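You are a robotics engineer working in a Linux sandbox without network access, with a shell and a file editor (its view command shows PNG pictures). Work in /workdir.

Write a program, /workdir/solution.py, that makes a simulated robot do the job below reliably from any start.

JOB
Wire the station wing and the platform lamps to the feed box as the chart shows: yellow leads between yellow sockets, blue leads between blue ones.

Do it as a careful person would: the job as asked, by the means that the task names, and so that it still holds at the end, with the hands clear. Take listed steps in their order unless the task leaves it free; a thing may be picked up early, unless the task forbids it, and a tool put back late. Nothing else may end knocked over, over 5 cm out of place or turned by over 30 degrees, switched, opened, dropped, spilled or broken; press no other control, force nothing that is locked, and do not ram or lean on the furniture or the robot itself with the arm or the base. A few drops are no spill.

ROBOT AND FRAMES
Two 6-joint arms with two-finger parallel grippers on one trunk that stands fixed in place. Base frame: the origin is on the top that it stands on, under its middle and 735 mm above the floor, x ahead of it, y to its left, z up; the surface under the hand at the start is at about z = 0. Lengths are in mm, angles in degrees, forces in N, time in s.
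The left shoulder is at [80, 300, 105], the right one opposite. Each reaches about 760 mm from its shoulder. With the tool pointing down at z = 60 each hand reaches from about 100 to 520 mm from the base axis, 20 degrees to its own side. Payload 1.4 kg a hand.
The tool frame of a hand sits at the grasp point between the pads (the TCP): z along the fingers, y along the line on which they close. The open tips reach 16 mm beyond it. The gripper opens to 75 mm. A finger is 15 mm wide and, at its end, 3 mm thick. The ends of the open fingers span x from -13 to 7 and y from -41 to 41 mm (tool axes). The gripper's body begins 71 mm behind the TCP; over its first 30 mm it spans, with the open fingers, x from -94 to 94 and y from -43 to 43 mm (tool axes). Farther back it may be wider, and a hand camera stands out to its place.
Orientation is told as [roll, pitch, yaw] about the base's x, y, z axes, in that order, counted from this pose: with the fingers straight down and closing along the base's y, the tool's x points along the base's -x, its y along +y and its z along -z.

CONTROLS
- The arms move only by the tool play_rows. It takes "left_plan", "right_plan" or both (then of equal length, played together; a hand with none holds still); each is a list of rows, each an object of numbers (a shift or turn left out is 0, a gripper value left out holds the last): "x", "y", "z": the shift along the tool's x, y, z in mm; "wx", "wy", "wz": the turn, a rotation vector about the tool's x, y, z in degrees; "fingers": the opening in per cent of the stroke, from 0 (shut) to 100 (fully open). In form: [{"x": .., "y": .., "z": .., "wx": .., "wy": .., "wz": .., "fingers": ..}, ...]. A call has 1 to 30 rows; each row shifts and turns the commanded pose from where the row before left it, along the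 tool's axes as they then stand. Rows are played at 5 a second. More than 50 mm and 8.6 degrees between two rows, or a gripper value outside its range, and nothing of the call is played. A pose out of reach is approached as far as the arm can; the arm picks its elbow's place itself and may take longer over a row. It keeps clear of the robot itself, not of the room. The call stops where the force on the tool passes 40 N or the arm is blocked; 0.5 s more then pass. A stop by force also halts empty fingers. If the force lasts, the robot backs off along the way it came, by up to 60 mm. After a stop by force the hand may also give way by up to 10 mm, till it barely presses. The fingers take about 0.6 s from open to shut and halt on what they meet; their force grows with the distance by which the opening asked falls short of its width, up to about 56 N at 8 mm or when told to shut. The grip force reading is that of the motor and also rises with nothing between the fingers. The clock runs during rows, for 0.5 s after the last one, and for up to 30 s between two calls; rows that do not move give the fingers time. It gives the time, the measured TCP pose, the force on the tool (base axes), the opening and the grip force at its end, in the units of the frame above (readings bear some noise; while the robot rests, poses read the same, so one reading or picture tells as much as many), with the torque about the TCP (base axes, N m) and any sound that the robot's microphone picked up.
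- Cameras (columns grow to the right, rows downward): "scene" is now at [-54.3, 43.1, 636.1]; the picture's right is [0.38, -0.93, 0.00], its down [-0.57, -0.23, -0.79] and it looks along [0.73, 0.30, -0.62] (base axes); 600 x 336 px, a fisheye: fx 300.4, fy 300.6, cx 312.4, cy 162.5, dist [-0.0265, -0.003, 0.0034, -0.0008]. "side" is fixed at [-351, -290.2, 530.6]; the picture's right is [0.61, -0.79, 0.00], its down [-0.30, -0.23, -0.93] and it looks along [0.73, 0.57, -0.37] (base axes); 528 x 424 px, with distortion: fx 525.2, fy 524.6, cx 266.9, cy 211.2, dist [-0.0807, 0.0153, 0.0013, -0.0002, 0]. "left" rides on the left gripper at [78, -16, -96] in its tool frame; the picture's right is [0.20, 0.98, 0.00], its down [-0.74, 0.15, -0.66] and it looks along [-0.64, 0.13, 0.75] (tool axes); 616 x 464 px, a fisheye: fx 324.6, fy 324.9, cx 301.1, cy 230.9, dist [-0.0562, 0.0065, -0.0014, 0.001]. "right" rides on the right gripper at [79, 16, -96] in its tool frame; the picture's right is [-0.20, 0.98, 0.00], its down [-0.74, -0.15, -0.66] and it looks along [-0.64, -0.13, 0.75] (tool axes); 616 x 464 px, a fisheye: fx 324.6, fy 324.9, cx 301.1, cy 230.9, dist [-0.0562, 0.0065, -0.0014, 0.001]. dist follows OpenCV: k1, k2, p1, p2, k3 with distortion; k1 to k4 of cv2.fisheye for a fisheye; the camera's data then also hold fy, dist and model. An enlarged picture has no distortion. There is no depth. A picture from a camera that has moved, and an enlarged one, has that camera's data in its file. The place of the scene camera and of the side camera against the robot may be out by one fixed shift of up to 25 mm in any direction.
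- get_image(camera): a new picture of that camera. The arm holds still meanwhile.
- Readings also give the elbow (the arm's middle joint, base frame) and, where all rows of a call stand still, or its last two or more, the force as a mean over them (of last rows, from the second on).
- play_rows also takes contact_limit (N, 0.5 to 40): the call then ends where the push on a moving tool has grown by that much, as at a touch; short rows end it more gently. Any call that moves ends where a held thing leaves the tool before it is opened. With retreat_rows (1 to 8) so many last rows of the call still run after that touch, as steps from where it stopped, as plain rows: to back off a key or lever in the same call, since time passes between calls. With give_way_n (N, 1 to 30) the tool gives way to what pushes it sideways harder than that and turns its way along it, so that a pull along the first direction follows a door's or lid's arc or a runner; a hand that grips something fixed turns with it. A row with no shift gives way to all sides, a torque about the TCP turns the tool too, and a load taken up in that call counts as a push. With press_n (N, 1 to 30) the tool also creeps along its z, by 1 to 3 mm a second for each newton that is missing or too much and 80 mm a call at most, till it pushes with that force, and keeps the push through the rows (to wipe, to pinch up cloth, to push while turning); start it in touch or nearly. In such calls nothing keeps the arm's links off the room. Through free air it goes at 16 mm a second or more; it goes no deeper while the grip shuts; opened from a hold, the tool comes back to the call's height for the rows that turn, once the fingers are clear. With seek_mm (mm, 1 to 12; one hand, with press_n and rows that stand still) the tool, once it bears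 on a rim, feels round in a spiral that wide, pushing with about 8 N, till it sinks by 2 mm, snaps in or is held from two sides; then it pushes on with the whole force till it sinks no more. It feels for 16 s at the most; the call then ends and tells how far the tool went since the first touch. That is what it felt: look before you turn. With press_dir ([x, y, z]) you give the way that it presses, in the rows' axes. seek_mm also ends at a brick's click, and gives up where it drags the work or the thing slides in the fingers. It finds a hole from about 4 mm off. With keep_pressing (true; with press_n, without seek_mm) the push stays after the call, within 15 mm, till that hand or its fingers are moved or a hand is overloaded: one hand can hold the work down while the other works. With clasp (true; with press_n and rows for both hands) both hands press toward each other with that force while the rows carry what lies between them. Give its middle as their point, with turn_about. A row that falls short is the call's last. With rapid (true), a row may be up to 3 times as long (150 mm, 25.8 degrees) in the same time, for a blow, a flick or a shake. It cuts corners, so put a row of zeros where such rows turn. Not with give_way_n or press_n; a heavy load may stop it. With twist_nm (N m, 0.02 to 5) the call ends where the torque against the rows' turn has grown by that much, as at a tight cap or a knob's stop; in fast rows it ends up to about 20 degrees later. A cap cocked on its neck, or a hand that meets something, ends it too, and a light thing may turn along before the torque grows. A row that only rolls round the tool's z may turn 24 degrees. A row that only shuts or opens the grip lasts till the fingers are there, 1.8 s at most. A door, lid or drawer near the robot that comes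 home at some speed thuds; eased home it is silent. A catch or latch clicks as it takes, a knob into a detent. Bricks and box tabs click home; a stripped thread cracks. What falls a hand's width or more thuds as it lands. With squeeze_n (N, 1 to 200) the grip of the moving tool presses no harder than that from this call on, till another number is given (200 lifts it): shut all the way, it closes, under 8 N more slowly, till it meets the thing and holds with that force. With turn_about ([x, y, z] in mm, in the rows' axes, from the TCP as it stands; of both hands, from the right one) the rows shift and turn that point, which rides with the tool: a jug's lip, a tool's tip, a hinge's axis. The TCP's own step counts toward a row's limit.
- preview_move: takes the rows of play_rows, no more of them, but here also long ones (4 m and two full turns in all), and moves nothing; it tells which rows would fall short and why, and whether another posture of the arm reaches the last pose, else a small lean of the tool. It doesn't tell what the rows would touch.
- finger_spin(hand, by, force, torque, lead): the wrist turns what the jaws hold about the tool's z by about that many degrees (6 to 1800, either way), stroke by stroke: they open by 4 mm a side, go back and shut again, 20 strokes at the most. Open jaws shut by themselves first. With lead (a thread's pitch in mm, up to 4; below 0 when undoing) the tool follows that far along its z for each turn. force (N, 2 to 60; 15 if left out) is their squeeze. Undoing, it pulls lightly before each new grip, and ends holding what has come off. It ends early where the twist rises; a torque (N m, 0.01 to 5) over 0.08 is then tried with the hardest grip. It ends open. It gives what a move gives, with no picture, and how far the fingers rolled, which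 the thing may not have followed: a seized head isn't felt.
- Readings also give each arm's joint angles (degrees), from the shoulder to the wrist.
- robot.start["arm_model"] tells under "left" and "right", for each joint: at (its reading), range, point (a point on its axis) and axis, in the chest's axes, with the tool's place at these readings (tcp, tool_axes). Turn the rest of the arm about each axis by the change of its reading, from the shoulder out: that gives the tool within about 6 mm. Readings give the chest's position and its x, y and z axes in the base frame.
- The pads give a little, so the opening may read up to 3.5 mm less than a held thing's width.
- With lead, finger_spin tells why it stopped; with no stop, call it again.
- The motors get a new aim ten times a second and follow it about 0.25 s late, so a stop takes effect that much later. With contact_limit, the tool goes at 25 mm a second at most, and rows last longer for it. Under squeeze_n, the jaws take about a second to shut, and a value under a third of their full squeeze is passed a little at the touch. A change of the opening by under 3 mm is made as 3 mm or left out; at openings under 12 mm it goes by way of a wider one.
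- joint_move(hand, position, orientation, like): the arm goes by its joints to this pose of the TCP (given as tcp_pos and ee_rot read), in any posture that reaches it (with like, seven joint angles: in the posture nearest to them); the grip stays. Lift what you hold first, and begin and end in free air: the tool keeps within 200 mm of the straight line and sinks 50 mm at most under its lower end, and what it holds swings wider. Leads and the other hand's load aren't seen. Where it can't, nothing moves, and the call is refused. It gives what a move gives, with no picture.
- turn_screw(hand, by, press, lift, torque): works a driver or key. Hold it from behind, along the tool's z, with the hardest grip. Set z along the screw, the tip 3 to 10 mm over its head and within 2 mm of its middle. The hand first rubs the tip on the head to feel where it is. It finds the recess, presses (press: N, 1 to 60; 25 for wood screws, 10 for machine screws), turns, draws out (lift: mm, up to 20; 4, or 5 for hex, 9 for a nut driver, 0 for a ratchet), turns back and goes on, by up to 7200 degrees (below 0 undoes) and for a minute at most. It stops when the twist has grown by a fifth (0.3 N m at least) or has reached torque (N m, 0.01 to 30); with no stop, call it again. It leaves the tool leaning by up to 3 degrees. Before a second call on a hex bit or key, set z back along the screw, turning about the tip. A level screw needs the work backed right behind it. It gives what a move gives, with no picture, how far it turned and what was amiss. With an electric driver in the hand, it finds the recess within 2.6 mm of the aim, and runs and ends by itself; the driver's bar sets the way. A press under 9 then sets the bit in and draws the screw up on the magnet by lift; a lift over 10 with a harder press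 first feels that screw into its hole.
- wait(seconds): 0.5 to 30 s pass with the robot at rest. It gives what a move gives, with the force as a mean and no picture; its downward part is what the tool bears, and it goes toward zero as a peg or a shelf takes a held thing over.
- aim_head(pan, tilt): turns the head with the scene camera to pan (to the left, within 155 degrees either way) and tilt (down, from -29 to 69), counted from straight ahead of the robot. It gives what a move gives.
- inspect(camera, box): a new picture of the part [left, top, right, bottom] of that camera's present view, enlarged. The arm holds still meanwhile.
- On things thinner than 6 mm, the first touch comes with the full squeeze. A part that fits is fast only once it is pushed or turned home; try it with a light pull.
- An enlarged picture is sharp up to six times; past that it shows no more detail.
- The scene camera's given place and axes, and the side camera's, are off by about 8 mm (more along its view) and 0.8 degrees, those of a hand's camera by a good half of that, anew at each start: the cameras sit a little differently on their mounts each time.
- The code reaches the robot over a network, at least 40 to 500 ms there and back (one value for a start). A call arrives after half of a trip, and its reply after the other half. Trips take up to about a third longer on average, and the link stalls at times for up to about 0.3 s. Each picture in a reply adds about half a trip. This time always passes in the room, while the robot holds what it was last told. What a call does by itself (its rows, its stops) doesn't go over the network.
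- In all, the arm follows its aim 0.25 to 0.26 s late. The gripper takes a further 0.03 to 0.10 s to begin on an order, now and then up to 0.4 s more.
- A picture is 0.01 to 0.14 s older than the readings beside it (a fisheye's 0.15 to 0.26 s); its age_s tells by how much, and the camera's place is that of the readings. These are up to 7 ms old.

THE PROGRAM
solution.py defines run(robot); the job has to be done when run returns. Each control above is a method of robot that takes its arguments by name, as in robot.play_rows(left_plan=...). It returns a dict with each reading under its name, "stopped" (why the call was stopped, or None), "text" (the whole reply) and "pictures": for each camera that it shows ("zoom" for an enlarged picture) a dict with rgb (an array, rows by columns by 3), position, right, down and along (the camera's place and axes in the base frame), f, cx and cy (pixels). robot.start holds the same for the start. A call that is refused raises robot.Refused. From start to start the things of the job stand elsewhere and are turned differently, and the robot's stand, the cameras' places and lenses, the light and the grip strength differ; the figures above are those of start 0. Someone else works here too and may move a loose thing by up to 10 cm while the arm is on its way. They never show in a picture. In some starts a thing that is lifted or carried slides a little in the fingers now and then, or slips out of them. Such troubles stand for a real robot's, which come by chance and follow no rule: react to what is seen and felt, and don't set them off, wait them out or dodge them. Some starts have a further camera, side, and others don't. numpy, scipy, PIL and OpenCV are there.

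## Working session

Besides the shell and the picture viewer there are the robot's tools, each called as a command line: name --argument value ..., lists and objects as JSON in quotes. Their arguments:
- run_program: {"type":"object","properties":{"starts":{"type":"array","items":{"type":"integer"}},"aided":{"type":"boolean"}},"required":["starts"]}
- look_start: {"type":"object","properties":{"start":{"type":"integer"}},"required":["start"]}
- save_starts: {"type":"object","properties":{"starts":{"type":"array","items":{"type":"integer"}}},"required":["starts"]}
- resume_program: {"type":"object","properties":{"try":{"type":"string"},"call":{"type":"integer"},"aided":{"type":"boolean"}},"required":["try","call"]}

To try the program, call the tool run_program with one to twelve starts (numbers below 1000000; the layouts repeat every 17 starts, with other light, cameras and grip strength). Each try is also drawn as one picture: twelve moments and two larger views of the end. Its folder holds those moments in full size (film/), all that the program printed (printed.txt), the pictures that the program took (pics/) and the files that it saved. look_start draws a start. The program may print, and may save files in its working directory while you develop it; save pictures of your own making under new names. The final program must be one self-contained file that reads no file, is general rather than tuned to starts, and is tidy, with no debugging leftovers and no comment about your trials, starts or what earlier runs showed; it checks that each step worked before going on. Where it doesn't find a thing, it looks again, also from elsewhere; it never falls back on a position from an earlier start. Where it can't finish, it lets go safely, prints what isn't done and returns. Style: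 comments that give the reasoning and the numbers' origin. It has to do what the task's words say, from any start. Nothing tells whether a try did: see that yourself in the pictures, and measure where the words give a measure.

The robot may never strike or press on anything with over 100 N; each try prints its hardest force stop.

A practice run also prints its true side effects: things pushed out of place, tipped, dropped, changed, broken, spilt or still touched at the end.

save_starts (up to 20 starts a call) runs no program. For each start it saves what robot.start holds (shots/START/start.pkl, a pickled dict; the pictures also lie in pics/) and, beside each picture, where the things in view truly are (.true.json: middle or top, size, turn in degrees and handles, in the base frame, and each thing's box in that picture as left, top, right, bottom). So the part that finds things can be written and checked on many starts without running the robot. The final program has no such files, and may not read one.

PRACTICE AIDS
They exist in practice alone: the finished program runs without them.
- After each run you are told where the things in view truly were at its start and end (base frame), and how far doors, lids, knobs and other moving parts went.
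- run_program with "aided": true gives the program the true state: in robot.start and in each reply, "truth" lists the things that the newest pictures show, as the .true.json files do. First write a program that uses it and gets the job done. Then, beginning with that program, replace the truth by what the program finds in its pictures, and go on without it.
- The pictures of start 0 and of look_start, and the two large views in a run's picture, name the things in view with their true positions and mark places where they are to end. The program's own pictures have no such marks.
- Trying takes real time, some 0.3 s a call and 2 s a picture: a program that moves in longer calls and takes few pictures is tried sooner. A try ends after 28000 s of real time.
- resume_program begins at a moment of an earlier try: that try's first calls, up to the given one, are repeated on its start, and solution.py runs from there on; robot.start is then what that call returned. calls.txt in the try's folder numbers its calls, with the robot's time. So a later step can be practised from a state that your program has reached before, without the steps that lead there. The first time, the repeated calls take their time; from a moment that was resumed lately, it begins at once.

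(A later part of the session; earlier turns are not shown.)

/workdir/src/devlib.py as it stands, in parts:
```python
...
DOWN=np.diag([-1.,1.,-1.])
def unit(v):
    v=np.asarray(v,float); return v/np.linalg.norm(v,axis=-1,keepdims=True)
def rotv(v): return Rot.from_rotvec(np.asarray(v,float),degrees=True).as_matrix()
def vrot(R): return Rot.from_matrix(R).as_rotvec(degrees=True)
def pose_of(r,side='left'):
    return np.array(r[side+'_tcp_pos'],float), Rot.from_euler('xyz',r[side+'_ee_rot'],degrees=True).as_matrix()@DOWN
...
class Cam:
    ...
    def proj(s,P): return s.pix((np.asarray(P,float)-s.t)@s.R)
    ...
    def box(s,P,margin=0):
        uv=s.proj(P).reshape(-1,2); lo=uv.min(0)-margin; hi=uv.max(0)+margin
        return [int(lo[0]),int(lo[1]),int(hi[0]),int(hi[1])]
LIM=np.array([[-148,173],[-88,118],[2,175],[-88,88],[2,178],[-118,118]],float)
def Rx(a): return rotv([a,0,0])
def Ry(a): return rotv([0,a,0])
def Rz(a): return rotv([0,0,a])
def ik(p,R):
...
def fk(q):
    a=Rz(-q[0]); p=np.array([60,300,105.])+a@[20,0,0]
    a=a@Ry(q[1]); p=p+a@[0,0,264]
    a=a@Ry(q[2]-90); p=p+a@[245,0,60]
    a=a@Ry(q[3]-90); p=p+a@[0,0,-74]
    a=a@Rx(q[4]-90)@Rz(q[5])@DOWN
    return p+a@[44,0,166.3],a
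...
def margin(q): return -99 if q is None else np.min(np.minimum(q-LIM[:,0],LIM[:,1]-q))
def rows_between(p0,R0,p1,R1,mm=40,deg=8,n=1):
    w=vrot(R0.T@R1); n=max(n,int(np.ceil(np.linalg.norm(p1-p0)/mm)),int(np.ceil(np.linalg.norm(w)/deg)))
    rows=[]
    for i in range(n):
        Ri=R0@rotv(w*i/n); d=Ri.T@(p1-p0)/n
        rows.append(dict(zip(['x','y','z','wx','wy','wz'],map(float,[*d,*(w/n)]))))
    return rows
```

```bash
cd /workdir && cat >> src/devlib.py <<'EOF'
class DevArm:
    def __init__(s,robot):
        s.robot=robot; s.r=robot.start; s.p,s.R=pose_of(s.r); s.log=open('log.txt','w')
    def say(s,*a): print(*a,file=s.log,flush=True)
    def play(s,rows,tag='',**kw):
        for i in range(0,len(rows),30):
            s.r=s.robot.play_rows(left_plan=rows[i:i+30],**kw)
        pm,Rm=pose_of(s.r)
        s.say(tag,'t',s.r['t'],'cmd',s.p,'err',pm-s.p,vrot(Rm@s.R.T),'F',s.r['left_contact_force'],'w',s.r['left_gripper_width'],s.r['left_grasp_force'],s.r['stopped'])
        return s.r
    def go(s,p,R=None,tag='',mm=30,**kw):
        R=s.R if R is None else R; p=np.array(p,float)
        rows=rows_between(s.p,s.R,p,R,mm=mm); s.p,s.R=p,R
        return s.play(rows,tag,**kw)
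    def goq(s,p,R,tag=''):
        p=np.array(p,float); q0=ik(s.p,s.R); q1=ik(p,R); assert margin(q1)>0,q1
        n=int(np.ceil(max(np.abs(q1-q0).sum()/8,1))); rows=[]
        for i in range(1,n+1):
            a,b=fk(q0+(q1-q0)*i/n); rows+=rows_between(s.p,s.R,a,b); s.p,s.R=a,b
        return s.play(rows,tag)
    def grip(s,w,**kw): return s.play([{'fingers':w/0.75}],'grip',**kw)
    def pose(s): return pose_of(s.r)
EOF
cat > solution.py <<'EOF'
import sys; sys.path.insert(0,'/workdir/src')
from devlib import *
def run(robot):
    out=[]; A=DevArm(robot)
    A.go([400,290,200],Ry(-25)@DOWN)
    robot.aim_head(pan=10,tilt=48)
    sc=Cam(robot.get_image(camera='scene')['pictures']['scene'])
    for e in ([-93.8,-37.2,8.0],[-60,52.6,1.7]):
        R=Rot.from_euler('xyz',e,degrees=True).as_matrix()@DOWN
        A.goq([280,30,200],R)
        for w in (75,10):
            r=A.grip(w); pm,Rm=A.pose()
            out.append((r,robot.inspect(camera='scene',box=sc.box([pm+Rm@[-5,0,-60]],65))))
        out.append((r,robot.inspect(camera='scene',box=sc.box([pm+Rm@[-5,0,-10]],25))))
    pickle.dump(out,open('out.pkl','wb'))
    out=[]
    A.goq([330,200,170],Ry(-20)@DOWN); A.grip(75)
    for p,R in [([430,250,150],Ry(-20)),([430,130,150],Ry(-20)),([430,0,150],Rz(-20)@Ry(-30)),([400,-80,150],Rz(-30)@Ry(-30)),
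                ([430,130,150],Ry(-50)),([430,250,130],Ry(-50)),([380,100,150],Rx(-30)@Rz(90)),([380,100,150],Rx(30)@Rz(-60)),([350,130,200],Ry(-20)),([430,130,150],Ry(-20))]:
        if margin(ik(np.array(p,float),R@DOWN))<=0: A.say('skip',p,ik(np.array(p,float),R@DOWN)); continue
        r=A.goq(p,R@DOWN)
        out.append((r,robot.get_image(camera='left')))
    pickle.dump(out,open('out2.pkl','wb'))
EOF
```

```text
(no output)
```

run_program --starts '[7]'

```text
start 7: the program ran to its end; ended at 61 s after 36 calls; force stops 0; side effects: none; picture: runs/004_start7/film.png
truly, at the start (base frame, mm): yellow lead middle [250.0, 306.0, 2.0]; yellow plug middle [179.0, 169.0, 6.0], turned 160.0 degrees; yellow plug middle [216.0, 156.0, 6.0], turned 160.0 degrees; yellow lead middle [338.0, -89.0, 2.0]; yellow plug middle [299.0, 50.0, 6.0], turned -153.0 degrees; yellow plug middle [335.0, 69.0, 6.0], turned -153.0 degrees; blue lead middle [341.0, 318.0, 2.0]; blue plug middle [287.0, 173.0, 6.0], turned 167.0 degrees; blue plug middle [326.0, 164.0, 6.0], turned 167.0 degrees; blue lead middle [128.0, -75.0, 2.0]; blue plug middle [197.0, 63.0, 6.0], turned 146.0 degrees; blue plug middle [230.0, 40.0, 6.0], turned 146.0 degrees; wiring chart middle [635.0, 29.0, 133.0], turned -90.0 degrees; scatter jar middle [703.0, 265.0, 396.0], turned -102.0 degrees; scatter jar middle [703.0, 371.0, 396.0], turned -93.0 degrees; scatter jar middle [703.0, 159.0, 396.0], turned -75.0 degrees
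truly, at the end (base frame, mm): yellow lead middle [250.0, 306.0, 2.0]; yellow plug middle [179.0, 169.0, 6.0], turned 160.0 degrees; yellow plug middle [216.0, 156.0, 6.0], turned 160.0 degrees; yellow lead middle [338.0, -89.0, 2.0]; yellow plug middle [299.0, 50.0, 6.0], turned -153.0 degrees; yellow plug middle [335.0, 69.0, 6.0], turned -153.0 degrees; blue lead middle [341.0, 318.0, 2.0]; blue plug middle [287.0, 173.0, 6.0], turned 167.0 degrees; blue plug middle [326.0, 164.0, 6.0], turned 167.0 degrees; blue lead middle [128.0, -75.0, 2.0]; blue plug middle [197.0, 63.0, 6.0], turned 146.0 degrees; blue plug middle [230.0, 40.0, 6.0], turned 146.0 degrees; wiring chart middle [635.0, 29.0, 133.0], turned -90.0 degrees; scatter jar middle [703.0, 159.0, 396.0], turned -75.0 degrees; scatter jar middle [703.0, 77.0, 396.0], turned -84.0 degrees; scatter jar middle [703.0, 265.0, 396.0], turned -102.0 degrees
```

```bash
cd /workdir && cut -c1-170 runs/004_start7/log.txt; python3 -c "
import sys; sys.path.insert(0,'src')
from devlib import *
o=pickle.load(open('runs/004_start7/out.pkl','rb'))
ims=[]
for k,(r,z) in enumerate(o):
    c=Cam(z['pictures']['zoom']); im=c.rgb.copy(); p,R=pose_of(r)
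    im=(255*(im/255.)**0.6).astype(np.uint8)
    ax=0 if k<3 else 1
    for a in range(-100,101,20):
        for zz in range(-140,21,20):
            v=np.zeros(3); v[ax]=a; v[2]=zz
            u=c.proj(p+R@v).astype(int); cv2.circle(im,tuple(u),2,(255,0,0) if a==0 or zz==0 else (255,255,0),-1)
    ims.append(im)
cv2.imwrite('v/z.png',np.vstack([np.hstack(ims[:3]),np.hstack(ims[3:6])])[:,:,::-1])
"
```

```text
 t 1.4 cmd [400. 290. 200.] err [-5.6  0.  -2.3] [-0.82  1.9  -0.57] F [2.7, -0.3, 1.3] w 75.2 0.1 None
 t 12.8 cmd [280.  30. 200.] err [10.3 -0.3 -4.5] [0.87 1.24 1.88] F [1.7, 0.1, 1.0] w 75.2 0.1 None
grip t 13.6 cmd [280.  30. 200.] err [ 8.9 -0.3 -2.4] [0.53 0.79 1.38] F [1.9, 0.0, 0.8] w 75.2 0.0 None
grip t 14.9 cmd [280.  30. 200.] err [ 8.5 -0.3 -2.5] [0.53 0.79 1.28] F [2.5, -1.5, 0.5] w 10.4 0.0 None
 t 21.3 cmd [280.  30. 200.] err [-2.5 -0.2 -3.2] [ 0.5  -1.99 -0.35] F [-3.2, -0.3, -0.5] w 10.4 0.1 None
grip t 22.5 cmd [280.  30. 200.] err [-3.   0.3 -3.2] [ 0.73 -1.38 -0.27] F [-1.8, -0.7, 0.3] w 75.2 0.1 None
grip t 23.9 cmd [280.  30. 200.] err [-2.9  0.3 -3.1] [ 0.73 -1.38 -0.27] F [-1.8, -0.6, -0.7] w 10.4 0.0 None
 t 28.4 cmd [330. 200. 170.] err [  0.8  -7.9 -11.2] [-1.81  1.59  0.28] F [-0.2, 0.6, -2.0] w 10.4 0.0 None
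grip t 29.6 cmd [330. 200. 170.] err [  1.3  -5.  -10.3] [-0.86  1.3   0.3 ] F [0.1, 0.1, -1.5] w 75.2 0.0 None
 t 32.0 cmd [430. 250. 150.] err [-11.6   1.3  -1.4] [1.03 1.6  0.86] F [-4.1, 0.3, -2.5] w 75.2 0.0 None
 t 34.6 cmd [430. 130. 150.] err [ 0.2 -0.3  2.4] [-1.5  -0.69 -1.26] F [-4.1, 3.3, -2.1] w 75.2 0.1 None
 t 36.6 cmd [430.   0. 150.] err [-10.6   5.1   0.5] [-0.3   2.02  0.36] F [-4.3, 2.5, -1.0] w 75.2 0.0 None
 t 38.5 cmd [400. -80. 150.] err [ 0.8 -1.1  9. ] [-2.03 -0.47  0.58] F [-2.5, 5.9, -3.1] w 75.2 0.0 None
 t 43.9 cmd [430. 130. 150.] err [-3.2 -4.  -7.3] [ 1.32  2.56 -1.67] F [2.2, -2.2, 1.6] w 75.2 0.0 None
 t 46.9 cmd [430. 250. 130.] err [ 0.3  1.9 -4.5] [0.78 2.1  1.2 ] F [1.5, -1.4, 0.8] w 75.2 0.1 None
 t 53.7 cmd [380. 100. 150.] err [ 2.7  5.9 -1.8] [ 1.16 -2.37 -0.57] F [-1.7, 1.1, -1.5] w 75.2 0.0 None
skip [380, 100, 150] None
 t 58.7 cmd [350. 130. 200.] err [ 2.  -4.  -4.9] [-1.89  0.57  1.43] F [-1.9, 1.4, -2.3] w 75.2 0.0 None
 t 60.7 cmd [430. 130. 150.] err [-10.9   3.7   1.3] [1.13 1.3  0.7 ] F [-2.7, 1.6, -2.9] w 75.2 0.1 None
```

View /workdir/v/z.png

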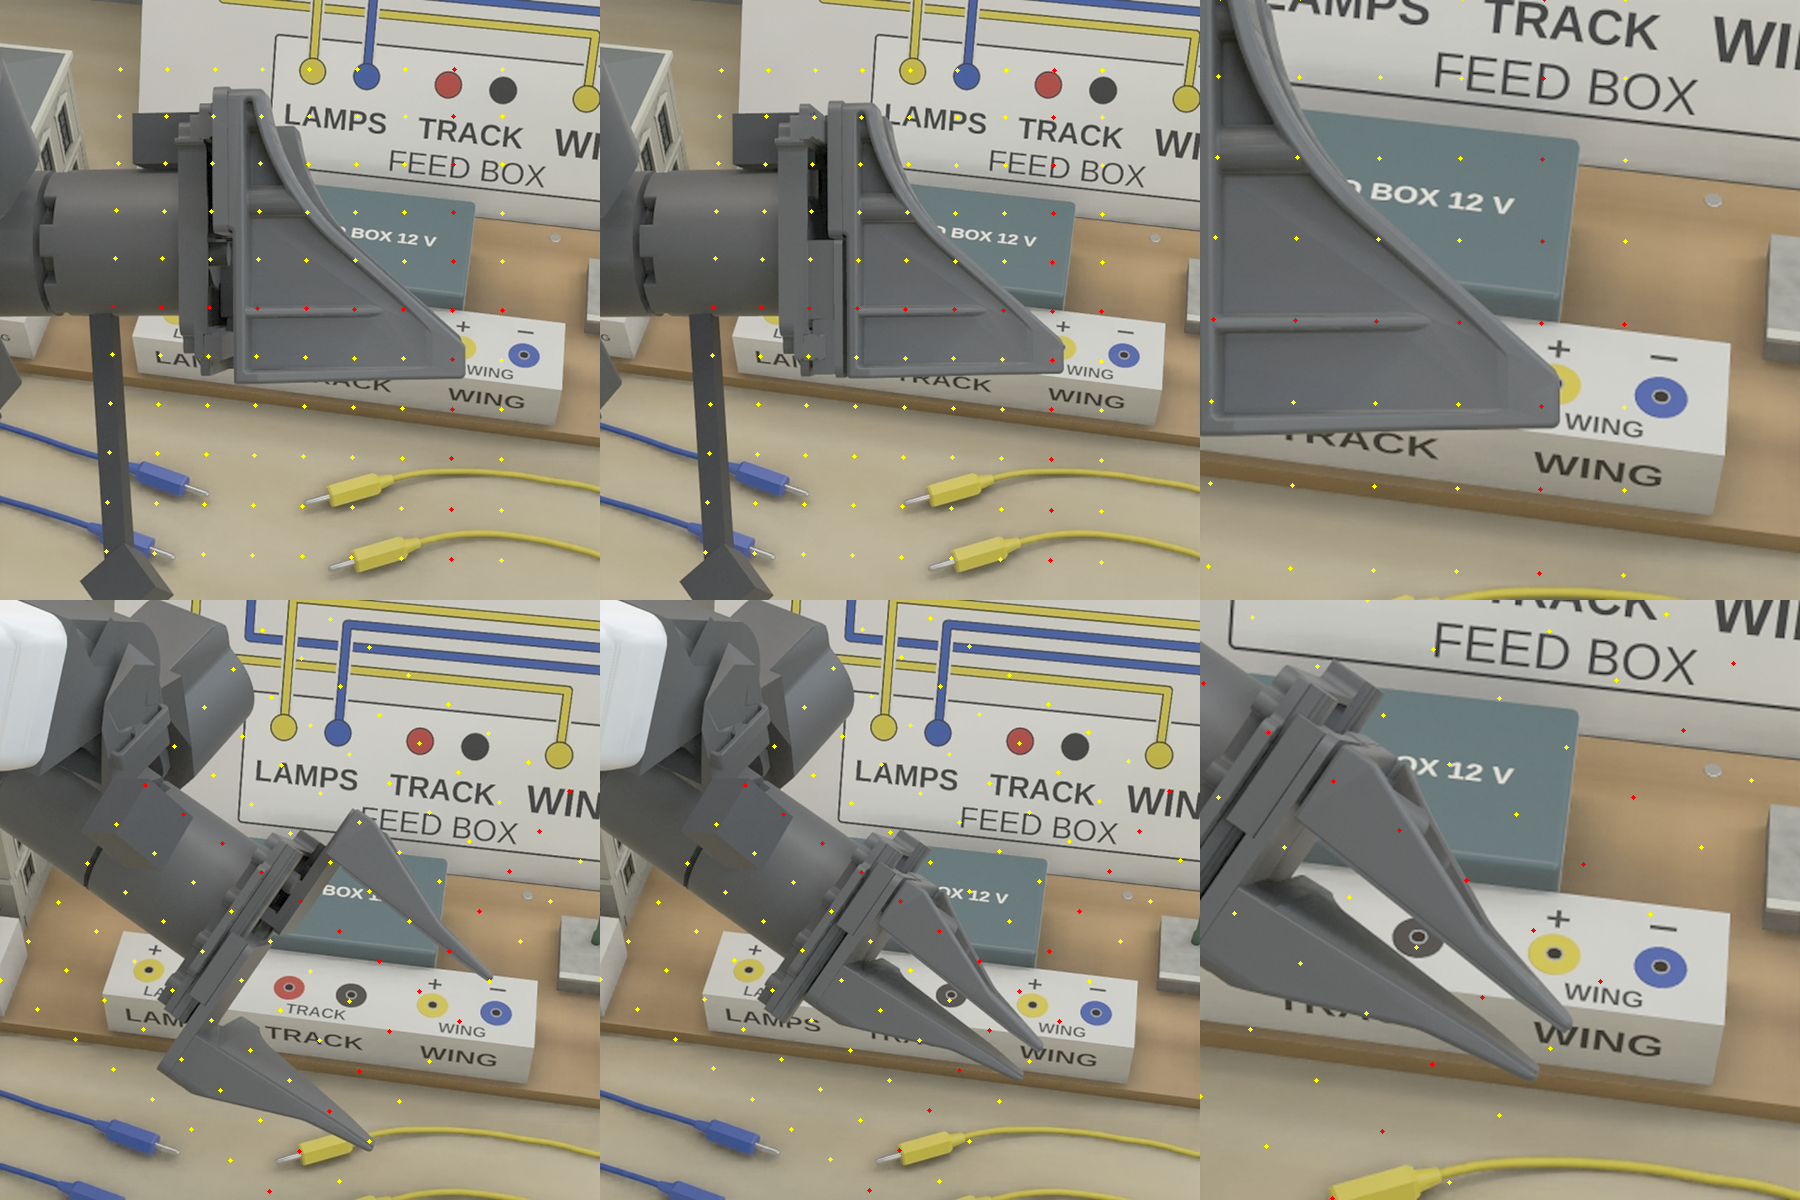

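```bash
cd /workdir
python3 -c "
import sys; sys.path.insert(0,'src')
from devlib import *
o=pickle.load(open('runs/004_start7/out2.pkl','rb'))
ims=[z['pictures']['left']['rgb'] for r,z in o]
cv2.imwrite('v/z.png',np.vstack([np.hstack(ims[:3]),np.hstack(ims[3:6]),np.hstack(ims[6:9])])[:,:,::-1])
"
```

```text
(no output)
```

View /workdir/v/z.png

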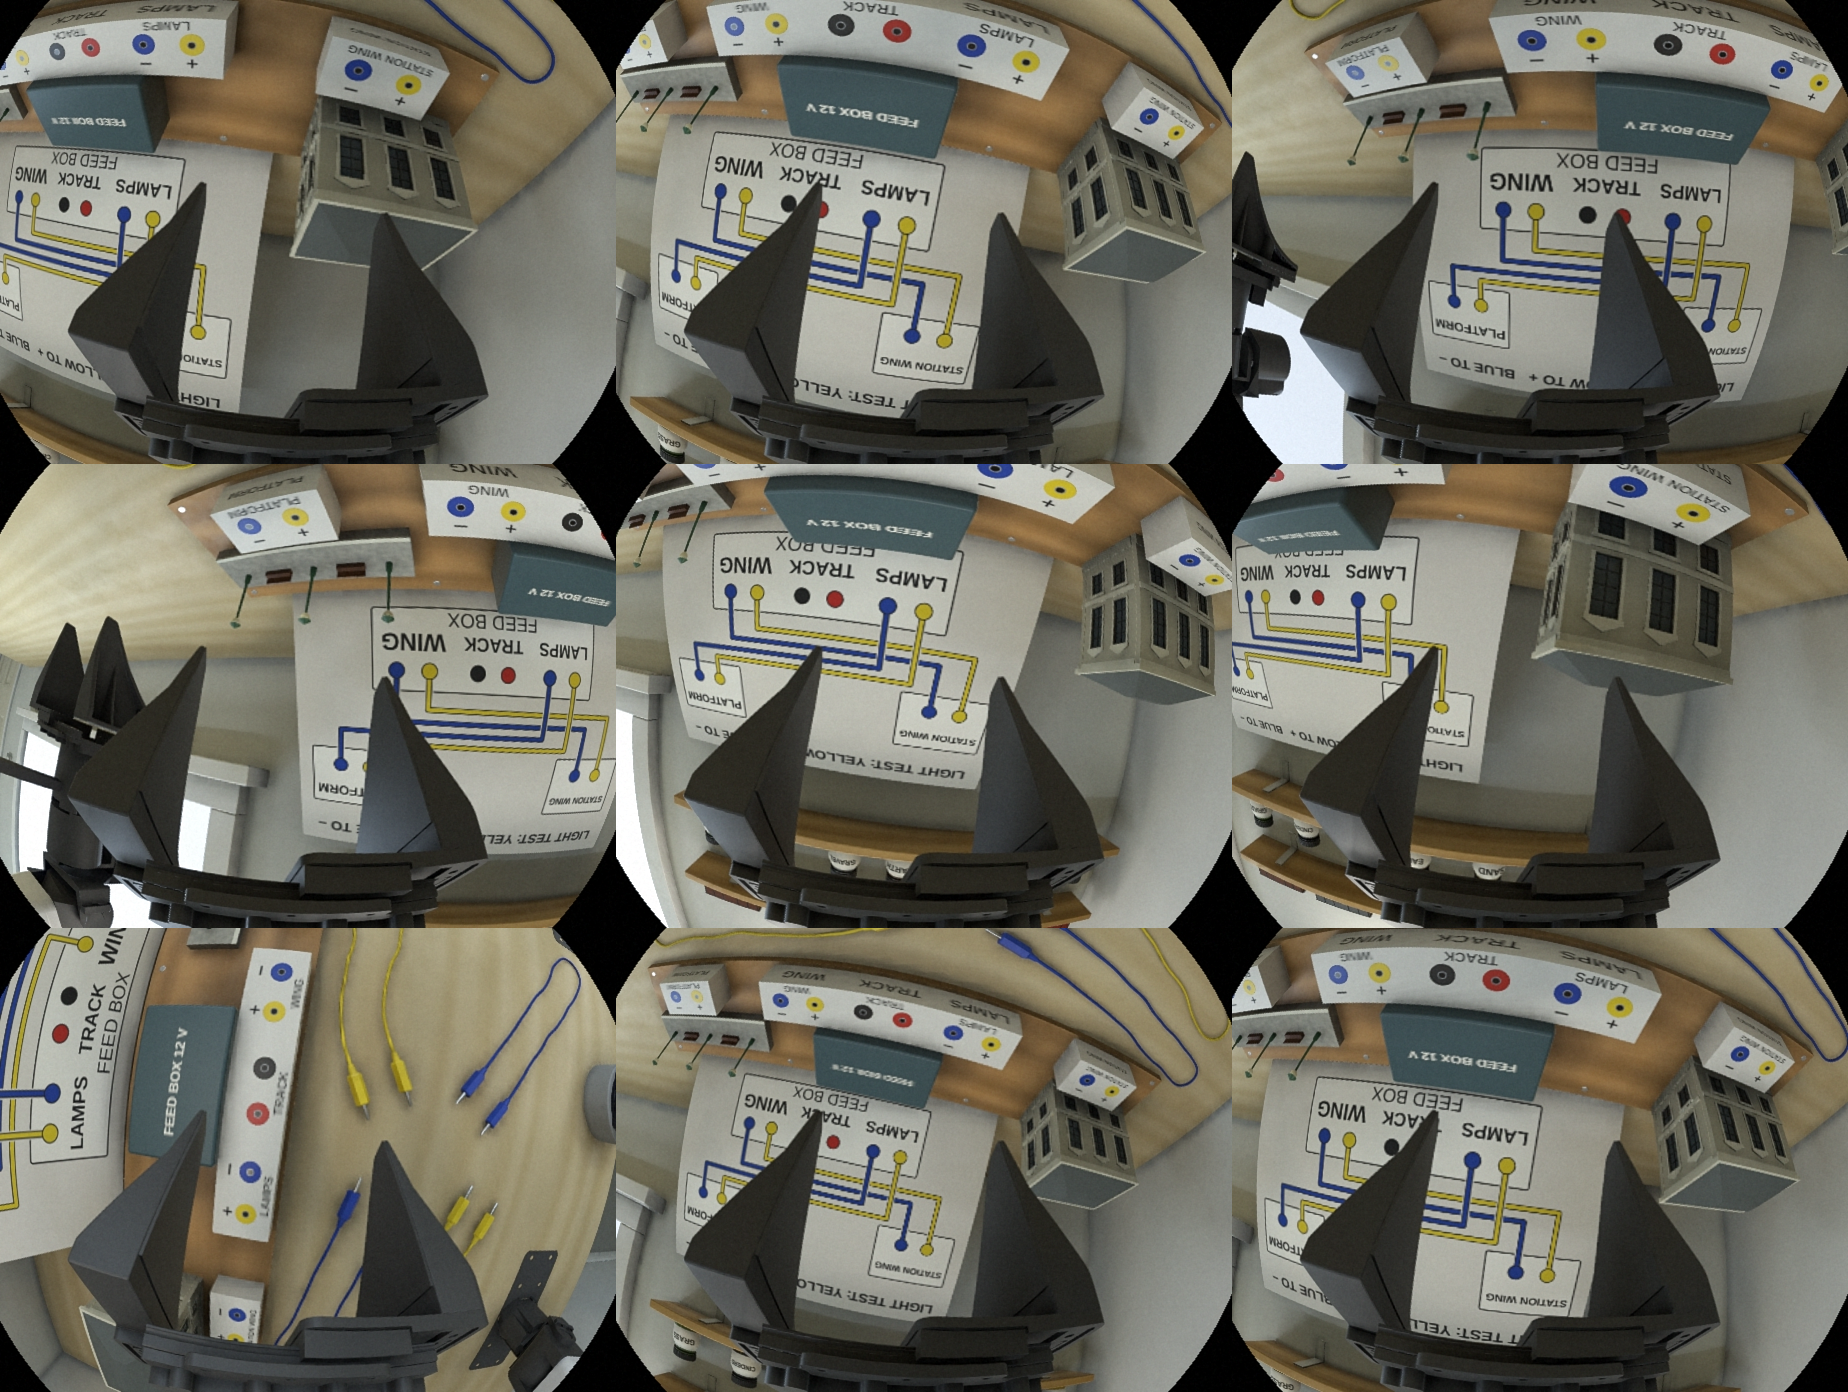

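```bash
cd /workdir && cat > solution.py <<'EOF'
import sys; sys.path.insert(0,'/workdir/src')
from devlib import *
def run(robot):
    out={}; A=DevArm(robot)
    out['truth']=robot.start['truth']
    th=robot.start['truth']
    th=th['things'] if isinstance(th,dict) else th
    P=np.array([t['centre'] for t in th if 'plug' in t['name']]); m=P.mean(0)
    if m[1]>380: c,u=np.array([440,420,40.]),np.array([0,1,0.])
    elif m[0]<300: c,u=np.array([440,100,40.]),np.array([0,1,0.])
    else: c,u=np.array([490,200,40.]),unit([1,1,0])
    q=ik(A.p,A.R); az=-q[0]
    A.go(A.p+[0,0,70]-Rz(az)@[30,0,0],rotv(Rz(az)@[0,-20,0])@A.R)
    A.goq(*fk([0,-35,85,55,90,0]))
    robot.aim_head(pan=25,tilt=52)
    w=robot.get_image(camera='scene'); out['wide']=w
    sc=Cam(w['pictures']['scene'])
    out['tiles']=[robot.inspect(camera='scene',box=sc.box([c+u*s],50)) for s in (-190,0,190)]
    out['plugs']=[robot.inspect(camera='scene',box=sc.box([m+u*s],80)) for s in (-130,130)]
    n=np.array([u[1],-u[0],0])
    out['chart']=robot.inspect(camera='scene',box=sc.box([c+n*200-u*60+[0,0,80]],75))
    pickle.dump(out,open('out.pkl','wb'))
EOF
```

```text
(no output)
```

run_program --starts '[0,4,7]' --aided true

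```text
start 0: the program ran to its end; ended at 8 s after 10 calls; force stops 0; side effects: none; picture: runs/005_start0/film.png
truly, at the start (base frame, mm): yellow lead middle [552.0, 424.0, 3.0]; yellow plug middle [402.0, 391.0, 6.0], turned 114.0 degrees; yellow plug middle [415.0, 352.0, 6.0], turned 111.0 degrees; yellow lead middle [331.0, 86.0, 16.0]; yellow plug middle [389.0, 219.0, 6.0], turned 161.0 degrees; yellow plug middle [427.0, 205.0, 6.0], turned 161.0 degrees; blue lead middle [569.0, 482.0, 3.0]; blue plug middle [507.0, 344.0, 6.0], turned 153.0 degrees; blue plug middle [541.0, 328.0, 6.0], turned 159.0 degrees; blue lead middle [248.0, 166.0, 2.0]; blue plug middle [283.0, 316.0, 6.0], turned 159.0 degrees; blue plug middle [321.0, 302.0, 6.0], turned 159.0 degrees; scatter jar middle [543.0, -168.0, 396.0], turned -147.0 degrees; model goods van middle [556.0, -153.0, 527.0], turned 43.0 degrees; wiring chart middle [640.0, 8.0, 133.0], turned -135.0 degrees; scatter jar middle [618.0, -93.0, 396.0], turned -138.0 degrees
truly, at the end (base frame, mm): yellow lead middle [552.0, 424.0, 3.0]; yellow plug middle [402.0, 391.0, 6.0], turned 114.0 degrees; yellow plug middle [415.0, 352.0, 6.0], turned 111.0 degrees; yellow lead middle [331.0, 86.0, 16.0]; yellow plug middle [389.0, 219.0, 6.0], turned 161.0 degrees; yellow plug middle [427.0, 205.0, 6.0], turned 161.0 degrees; blue lead middle [569.0, 482.0, 3.0]; blue plug middle [507.0, 344.0, 6.0], turned 153.0 degrees; blue plug middle [541.0, 328.0, 6.0], turned 159.0 degrees; blue lead middle [248.0, 166.0, 2.0]; blue plug middle [283.0, 316.0, 6.0], turned 159.0 degrees; blue plug middle [321.0, 302.0, 6.0], turned 159.0 degrees; scatter jar middle [543.0, -168.0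, 396.0], turned -147.0 degrees; model goods van middle [556.0, -153.0, 527.0], turned 43.0 degrees; scatter jar middle [618.0, -93.0, 396.0], turned -138.0 degrees

start 4: the program crashed; ended at 9 s after 10 calls; force stops 0; side effects: none; picture: runs/005_start4/film.png
truly, at the start (base frame, mm): yellow lead middle [261.0, 655.0, 2.0]; yellow plug middle [225.0, 504.0, 6.0], turned 174.0 degrees; yellow plug middle [265.0, 500.0, 6.0], turned 174.0 degrees; yellow lead middle [347.0, 164.0, 2.0]; yellow plug middle [333.0, 308.0, 6.0], turned -163.0 degrees; yellow plug middle [372.0, 319.0, 6.0], turned -163.0 degrees; blue lead middle [350.0, 573.0, 2.0]; blue plug middle [339.0, 439.0, 6.0], turned 149.0 degrees; blue plug middle [352.0, 418.0, 6.0], turned 142.0 degrees; blue lead middle [205.0, 195.0, 2.0]; blue plug middle [198.0, 349.0, 6.0], turned 175.0 degrees; blue plug middle [237.0, 346.0, 6.0], turned 175.0 degrees
truly, at the end (base frame, mm): yellow lead middle [261.0, 655.0, 2.0]; yellow plug middle [225.0, 504.0, 6.0], turned 174.0 degrees; yellow plug middle [265.0, 500.0, 6.0], turned 174.0 degrees; yellow lead middle [347.0, 164.0, 2.0]; yellow plug middle [333.0, 308.0, 6.0], turned -163.0 degrees; yellow plug middle [372.0, 319.0, 6.0], turned -163.0 degrees; blue lead middle [350.0, 573.0, 2.0]; blue plug middle [339.0, 439.0, 6.0], turned 149.0 degrees; blue plug middle [352.0, 418.0, 6.0], turned 142.0 degrees; blue lead middle [205.0, 195.0, 2.0]; blue plug middle [198.0, 349.0, 6.0], turned 175.0 degrees; blue plug middle [237.0, 346.0, 6.0], turned 175.0 degrees; scatter jar middle [703.0, 271.0, 396.0], turned -93.0 degrees; scatter jar middle [703.0, 377.0, 396.0], turned -84.0 degrees; model goods van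 middle [702.0, 323.0, 527.0], turned 90.0 degrees; scatter jar middle [703.0, 165.0, 396.0], turned -102.0 degrees
Traceback (most recent call last):
  File "solution.py", line 21, in run
    out['chart']=robot.inspect(camera='scene',box=sc.box([c+n*200-u*60+[0,0,80]],75))
                 ~~~~~~~~~~~~~^^^^^^^^^^^^^^^^^^^^^^^^^^^^^^^^^^^^^^^^^^^^^^^^^^^^^^^
Refused: -16 is not a number from 0 to 336

start 7: the program ran to its end; ended at 6 s after 10 calls; force stops 0; side effects: none; picture: runs/005_start7/film.png
truly, at the start (base frame, mm): yellow lead middle [250.0, 306.0, 2.0]; yellow plug middle [179.0, 169.0, 6.0], turned 160.0 degrees; yellow plug middle [216.0, 156.0, 6.0], turned 160.0 degrees; yellow lead middle [338.0, -89.0, 2.0]; yellow plug middle [299.0, 50.0, 6.0], turned -153.0 degrees; yellow plug middle [335.0, 69.0, 6.0], turned -153.0 degrees; blue lead middle [341.0, 318.0, 2.0]; blue plug middle [287.0, 173.0, 6.0], turned 167.0 degrees; blue plug middle [326.0, 164.0, 6.0], turned 167.0 degrees; blue lead middle [128.0, -75.0, 2.0]; blue plug middle [197.0, 63.0, 6.0], turned 146.0 degrees; blue plug middle [230.0, 40.0, 6.0], turned 146.0 degrees; wiring chart middle [635.0, 29.0, 133.0], turned -90.0 degrees; scatter jar middle [703.0, 265.0, 396.0], turned -102.0 degrees; scatter jar middle [703.0, 371.0, 396.0], turned -93.0 degrees; scatter jar middle [703.0, 159.0, 396.0], turned -75.0 degrees
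truly, at the end (base frame, mm): yellow lead middle [250.0, 306.0, 2.0]; yellow plug middle [179.0, 169.0, 6.0], turned 160.0 degrees; yellow plug middle [216.0, 156.0, 6.0], turned 160.0 degrees; yellow lead middle [338.0, -89.0, 2.0]; yellow plug middle [299.0, 50.0, 6.0], turned -153.0 degrees; yellow plug middle [335.0, 69.0, 6.0], turned -153.0 degrees; blue lead middle [341.0, 318.0, 2.0]; blue plug middle [287.0, 173.0, 6.0], turned 167.0 degrees; blue plug middle [326.0, 164.0, 6.0], turned 167.0 degrees; blue lead middle [128.0, -75.0, 2.0]; blue plug middle [197.0, 63.0, 6.0], turned 146.0 degrees; blue plug middle [230.0, 40.0, 6.0], turned 146.0 degrees; wiring chart middle [635.0, 29.0, 133.0], turned -90.0 degrees; scatter jar middle [703.0, 265.0, 396.0], turned -102.0 degrees; scatter jar middle [703.0, 371.0, 396.0], turned -93.0 degrees; model goods van middle [702.0, 299.0, 527.0], turned 88.0 degrees
```

```bash
cd /workdir; ls runs; python3 -c "
import sys,glob; sys.path.insert(0,'src')
from devlib import *
rows=[]
for d in sorted(glob.glob('runs/00[567]*')):
    o=pickle.load(open(d+'/out.pkl','rb'))
    w=np.zeros((600,600,3),np.uint8); w[:336]=o['wide']['pictures']['scene']['rgb']; w[336:,:264]=cv2.resize(o['chart']['pictures']['zoom']['rgb'],(264,264),interpolation=cv2.INTER_AREA)
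    rows.append(np.hstack([w]+[z['pictures']['zoom']['rgb'] for z in o['plugs']]))
cv2.imwrite('v/z.png',np.vstack(rows)[:,:,::-1])
"
```

```text
002_start7
003_start7
004_start7
005_start0
005_start4
005_start7Traceback (most recent call last):
  File "<string>", line 6, in <module>
    o=pickle.load(open(d+'/out.pkl','rb'))
                  ~~~~^^^^^^^^^^^^^^^^^^^
FileNotFoundError: [Errno 2] No such file or directory: 'runs/005_start4/out.pkl'
```

View /workdir/v/z.png

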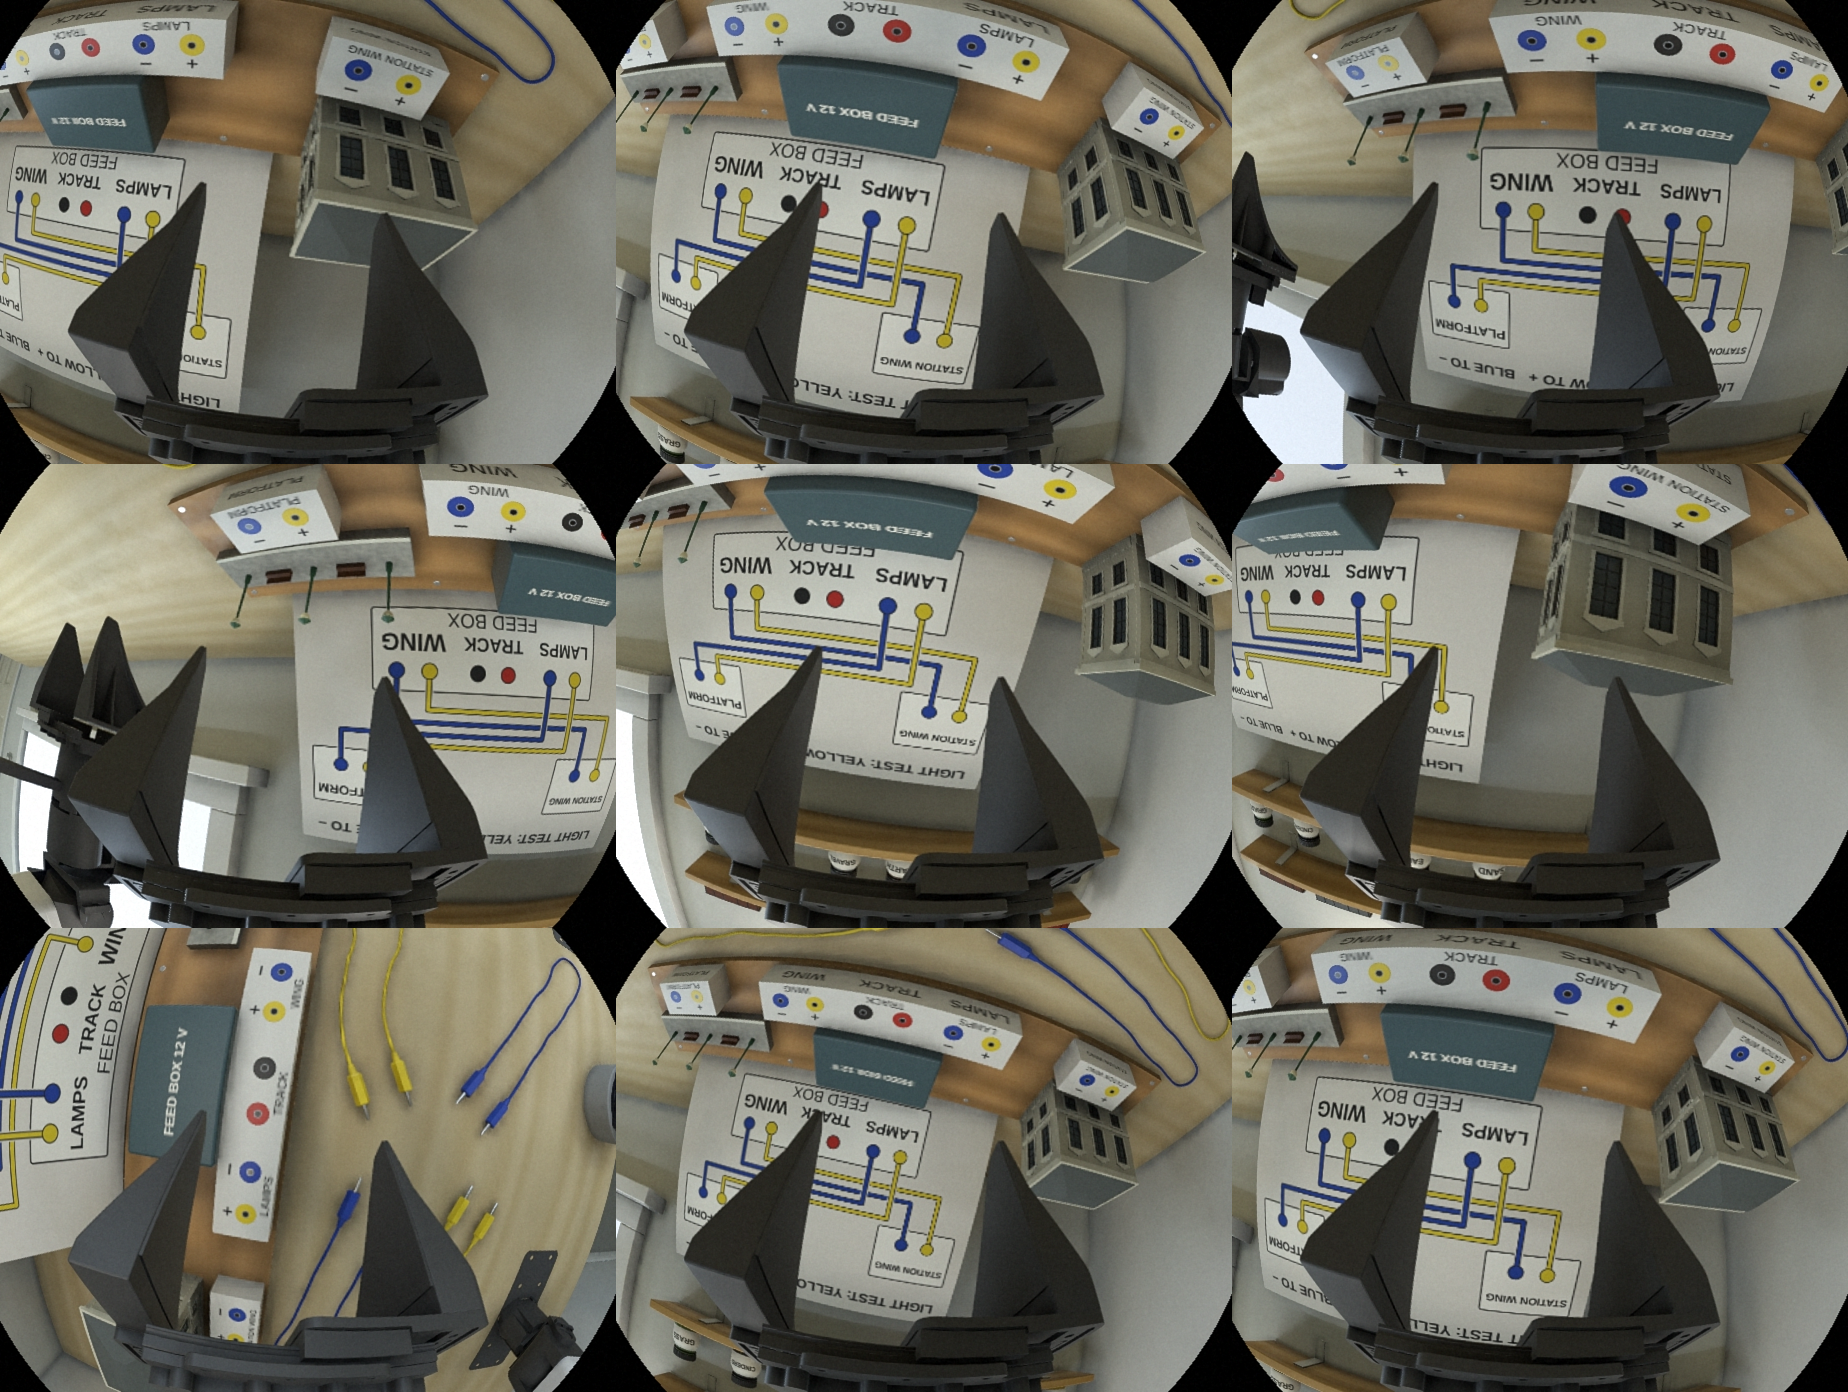

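```bash
cd /workdir
python3 - <<'EOF'
import re
s=open('src/devlib.py').read()
s=s.replace("        return [int(lo[0]),int(lo[1]),int(hi[0]),int(hi[1])]","        h,w=s.rgb.shape[:2]; return [int(max(lo[0],0)),int(max(lo[1],0)),int(min(hi[0],w)),int(min(hi[1],h))]")
open('src/devlib.py','w').write(s)
EOF
python3 -c "
import sys,glob; sys.path.insert(0,'src')
from devlib import *
rows=[]
for d in ['runs/005_start0','runs/005_start7']:
    o=pickle.load(open(d+'/out.pkl','rb'))
    rows.append(np.hstack([z['pictures']['zoom']['rgb'] for z in o['tiles']]))
cv2.imwrite('v/tiles.png',np.vstack(rows)[:,:,::-1])
"
```

```text
(no output)
```

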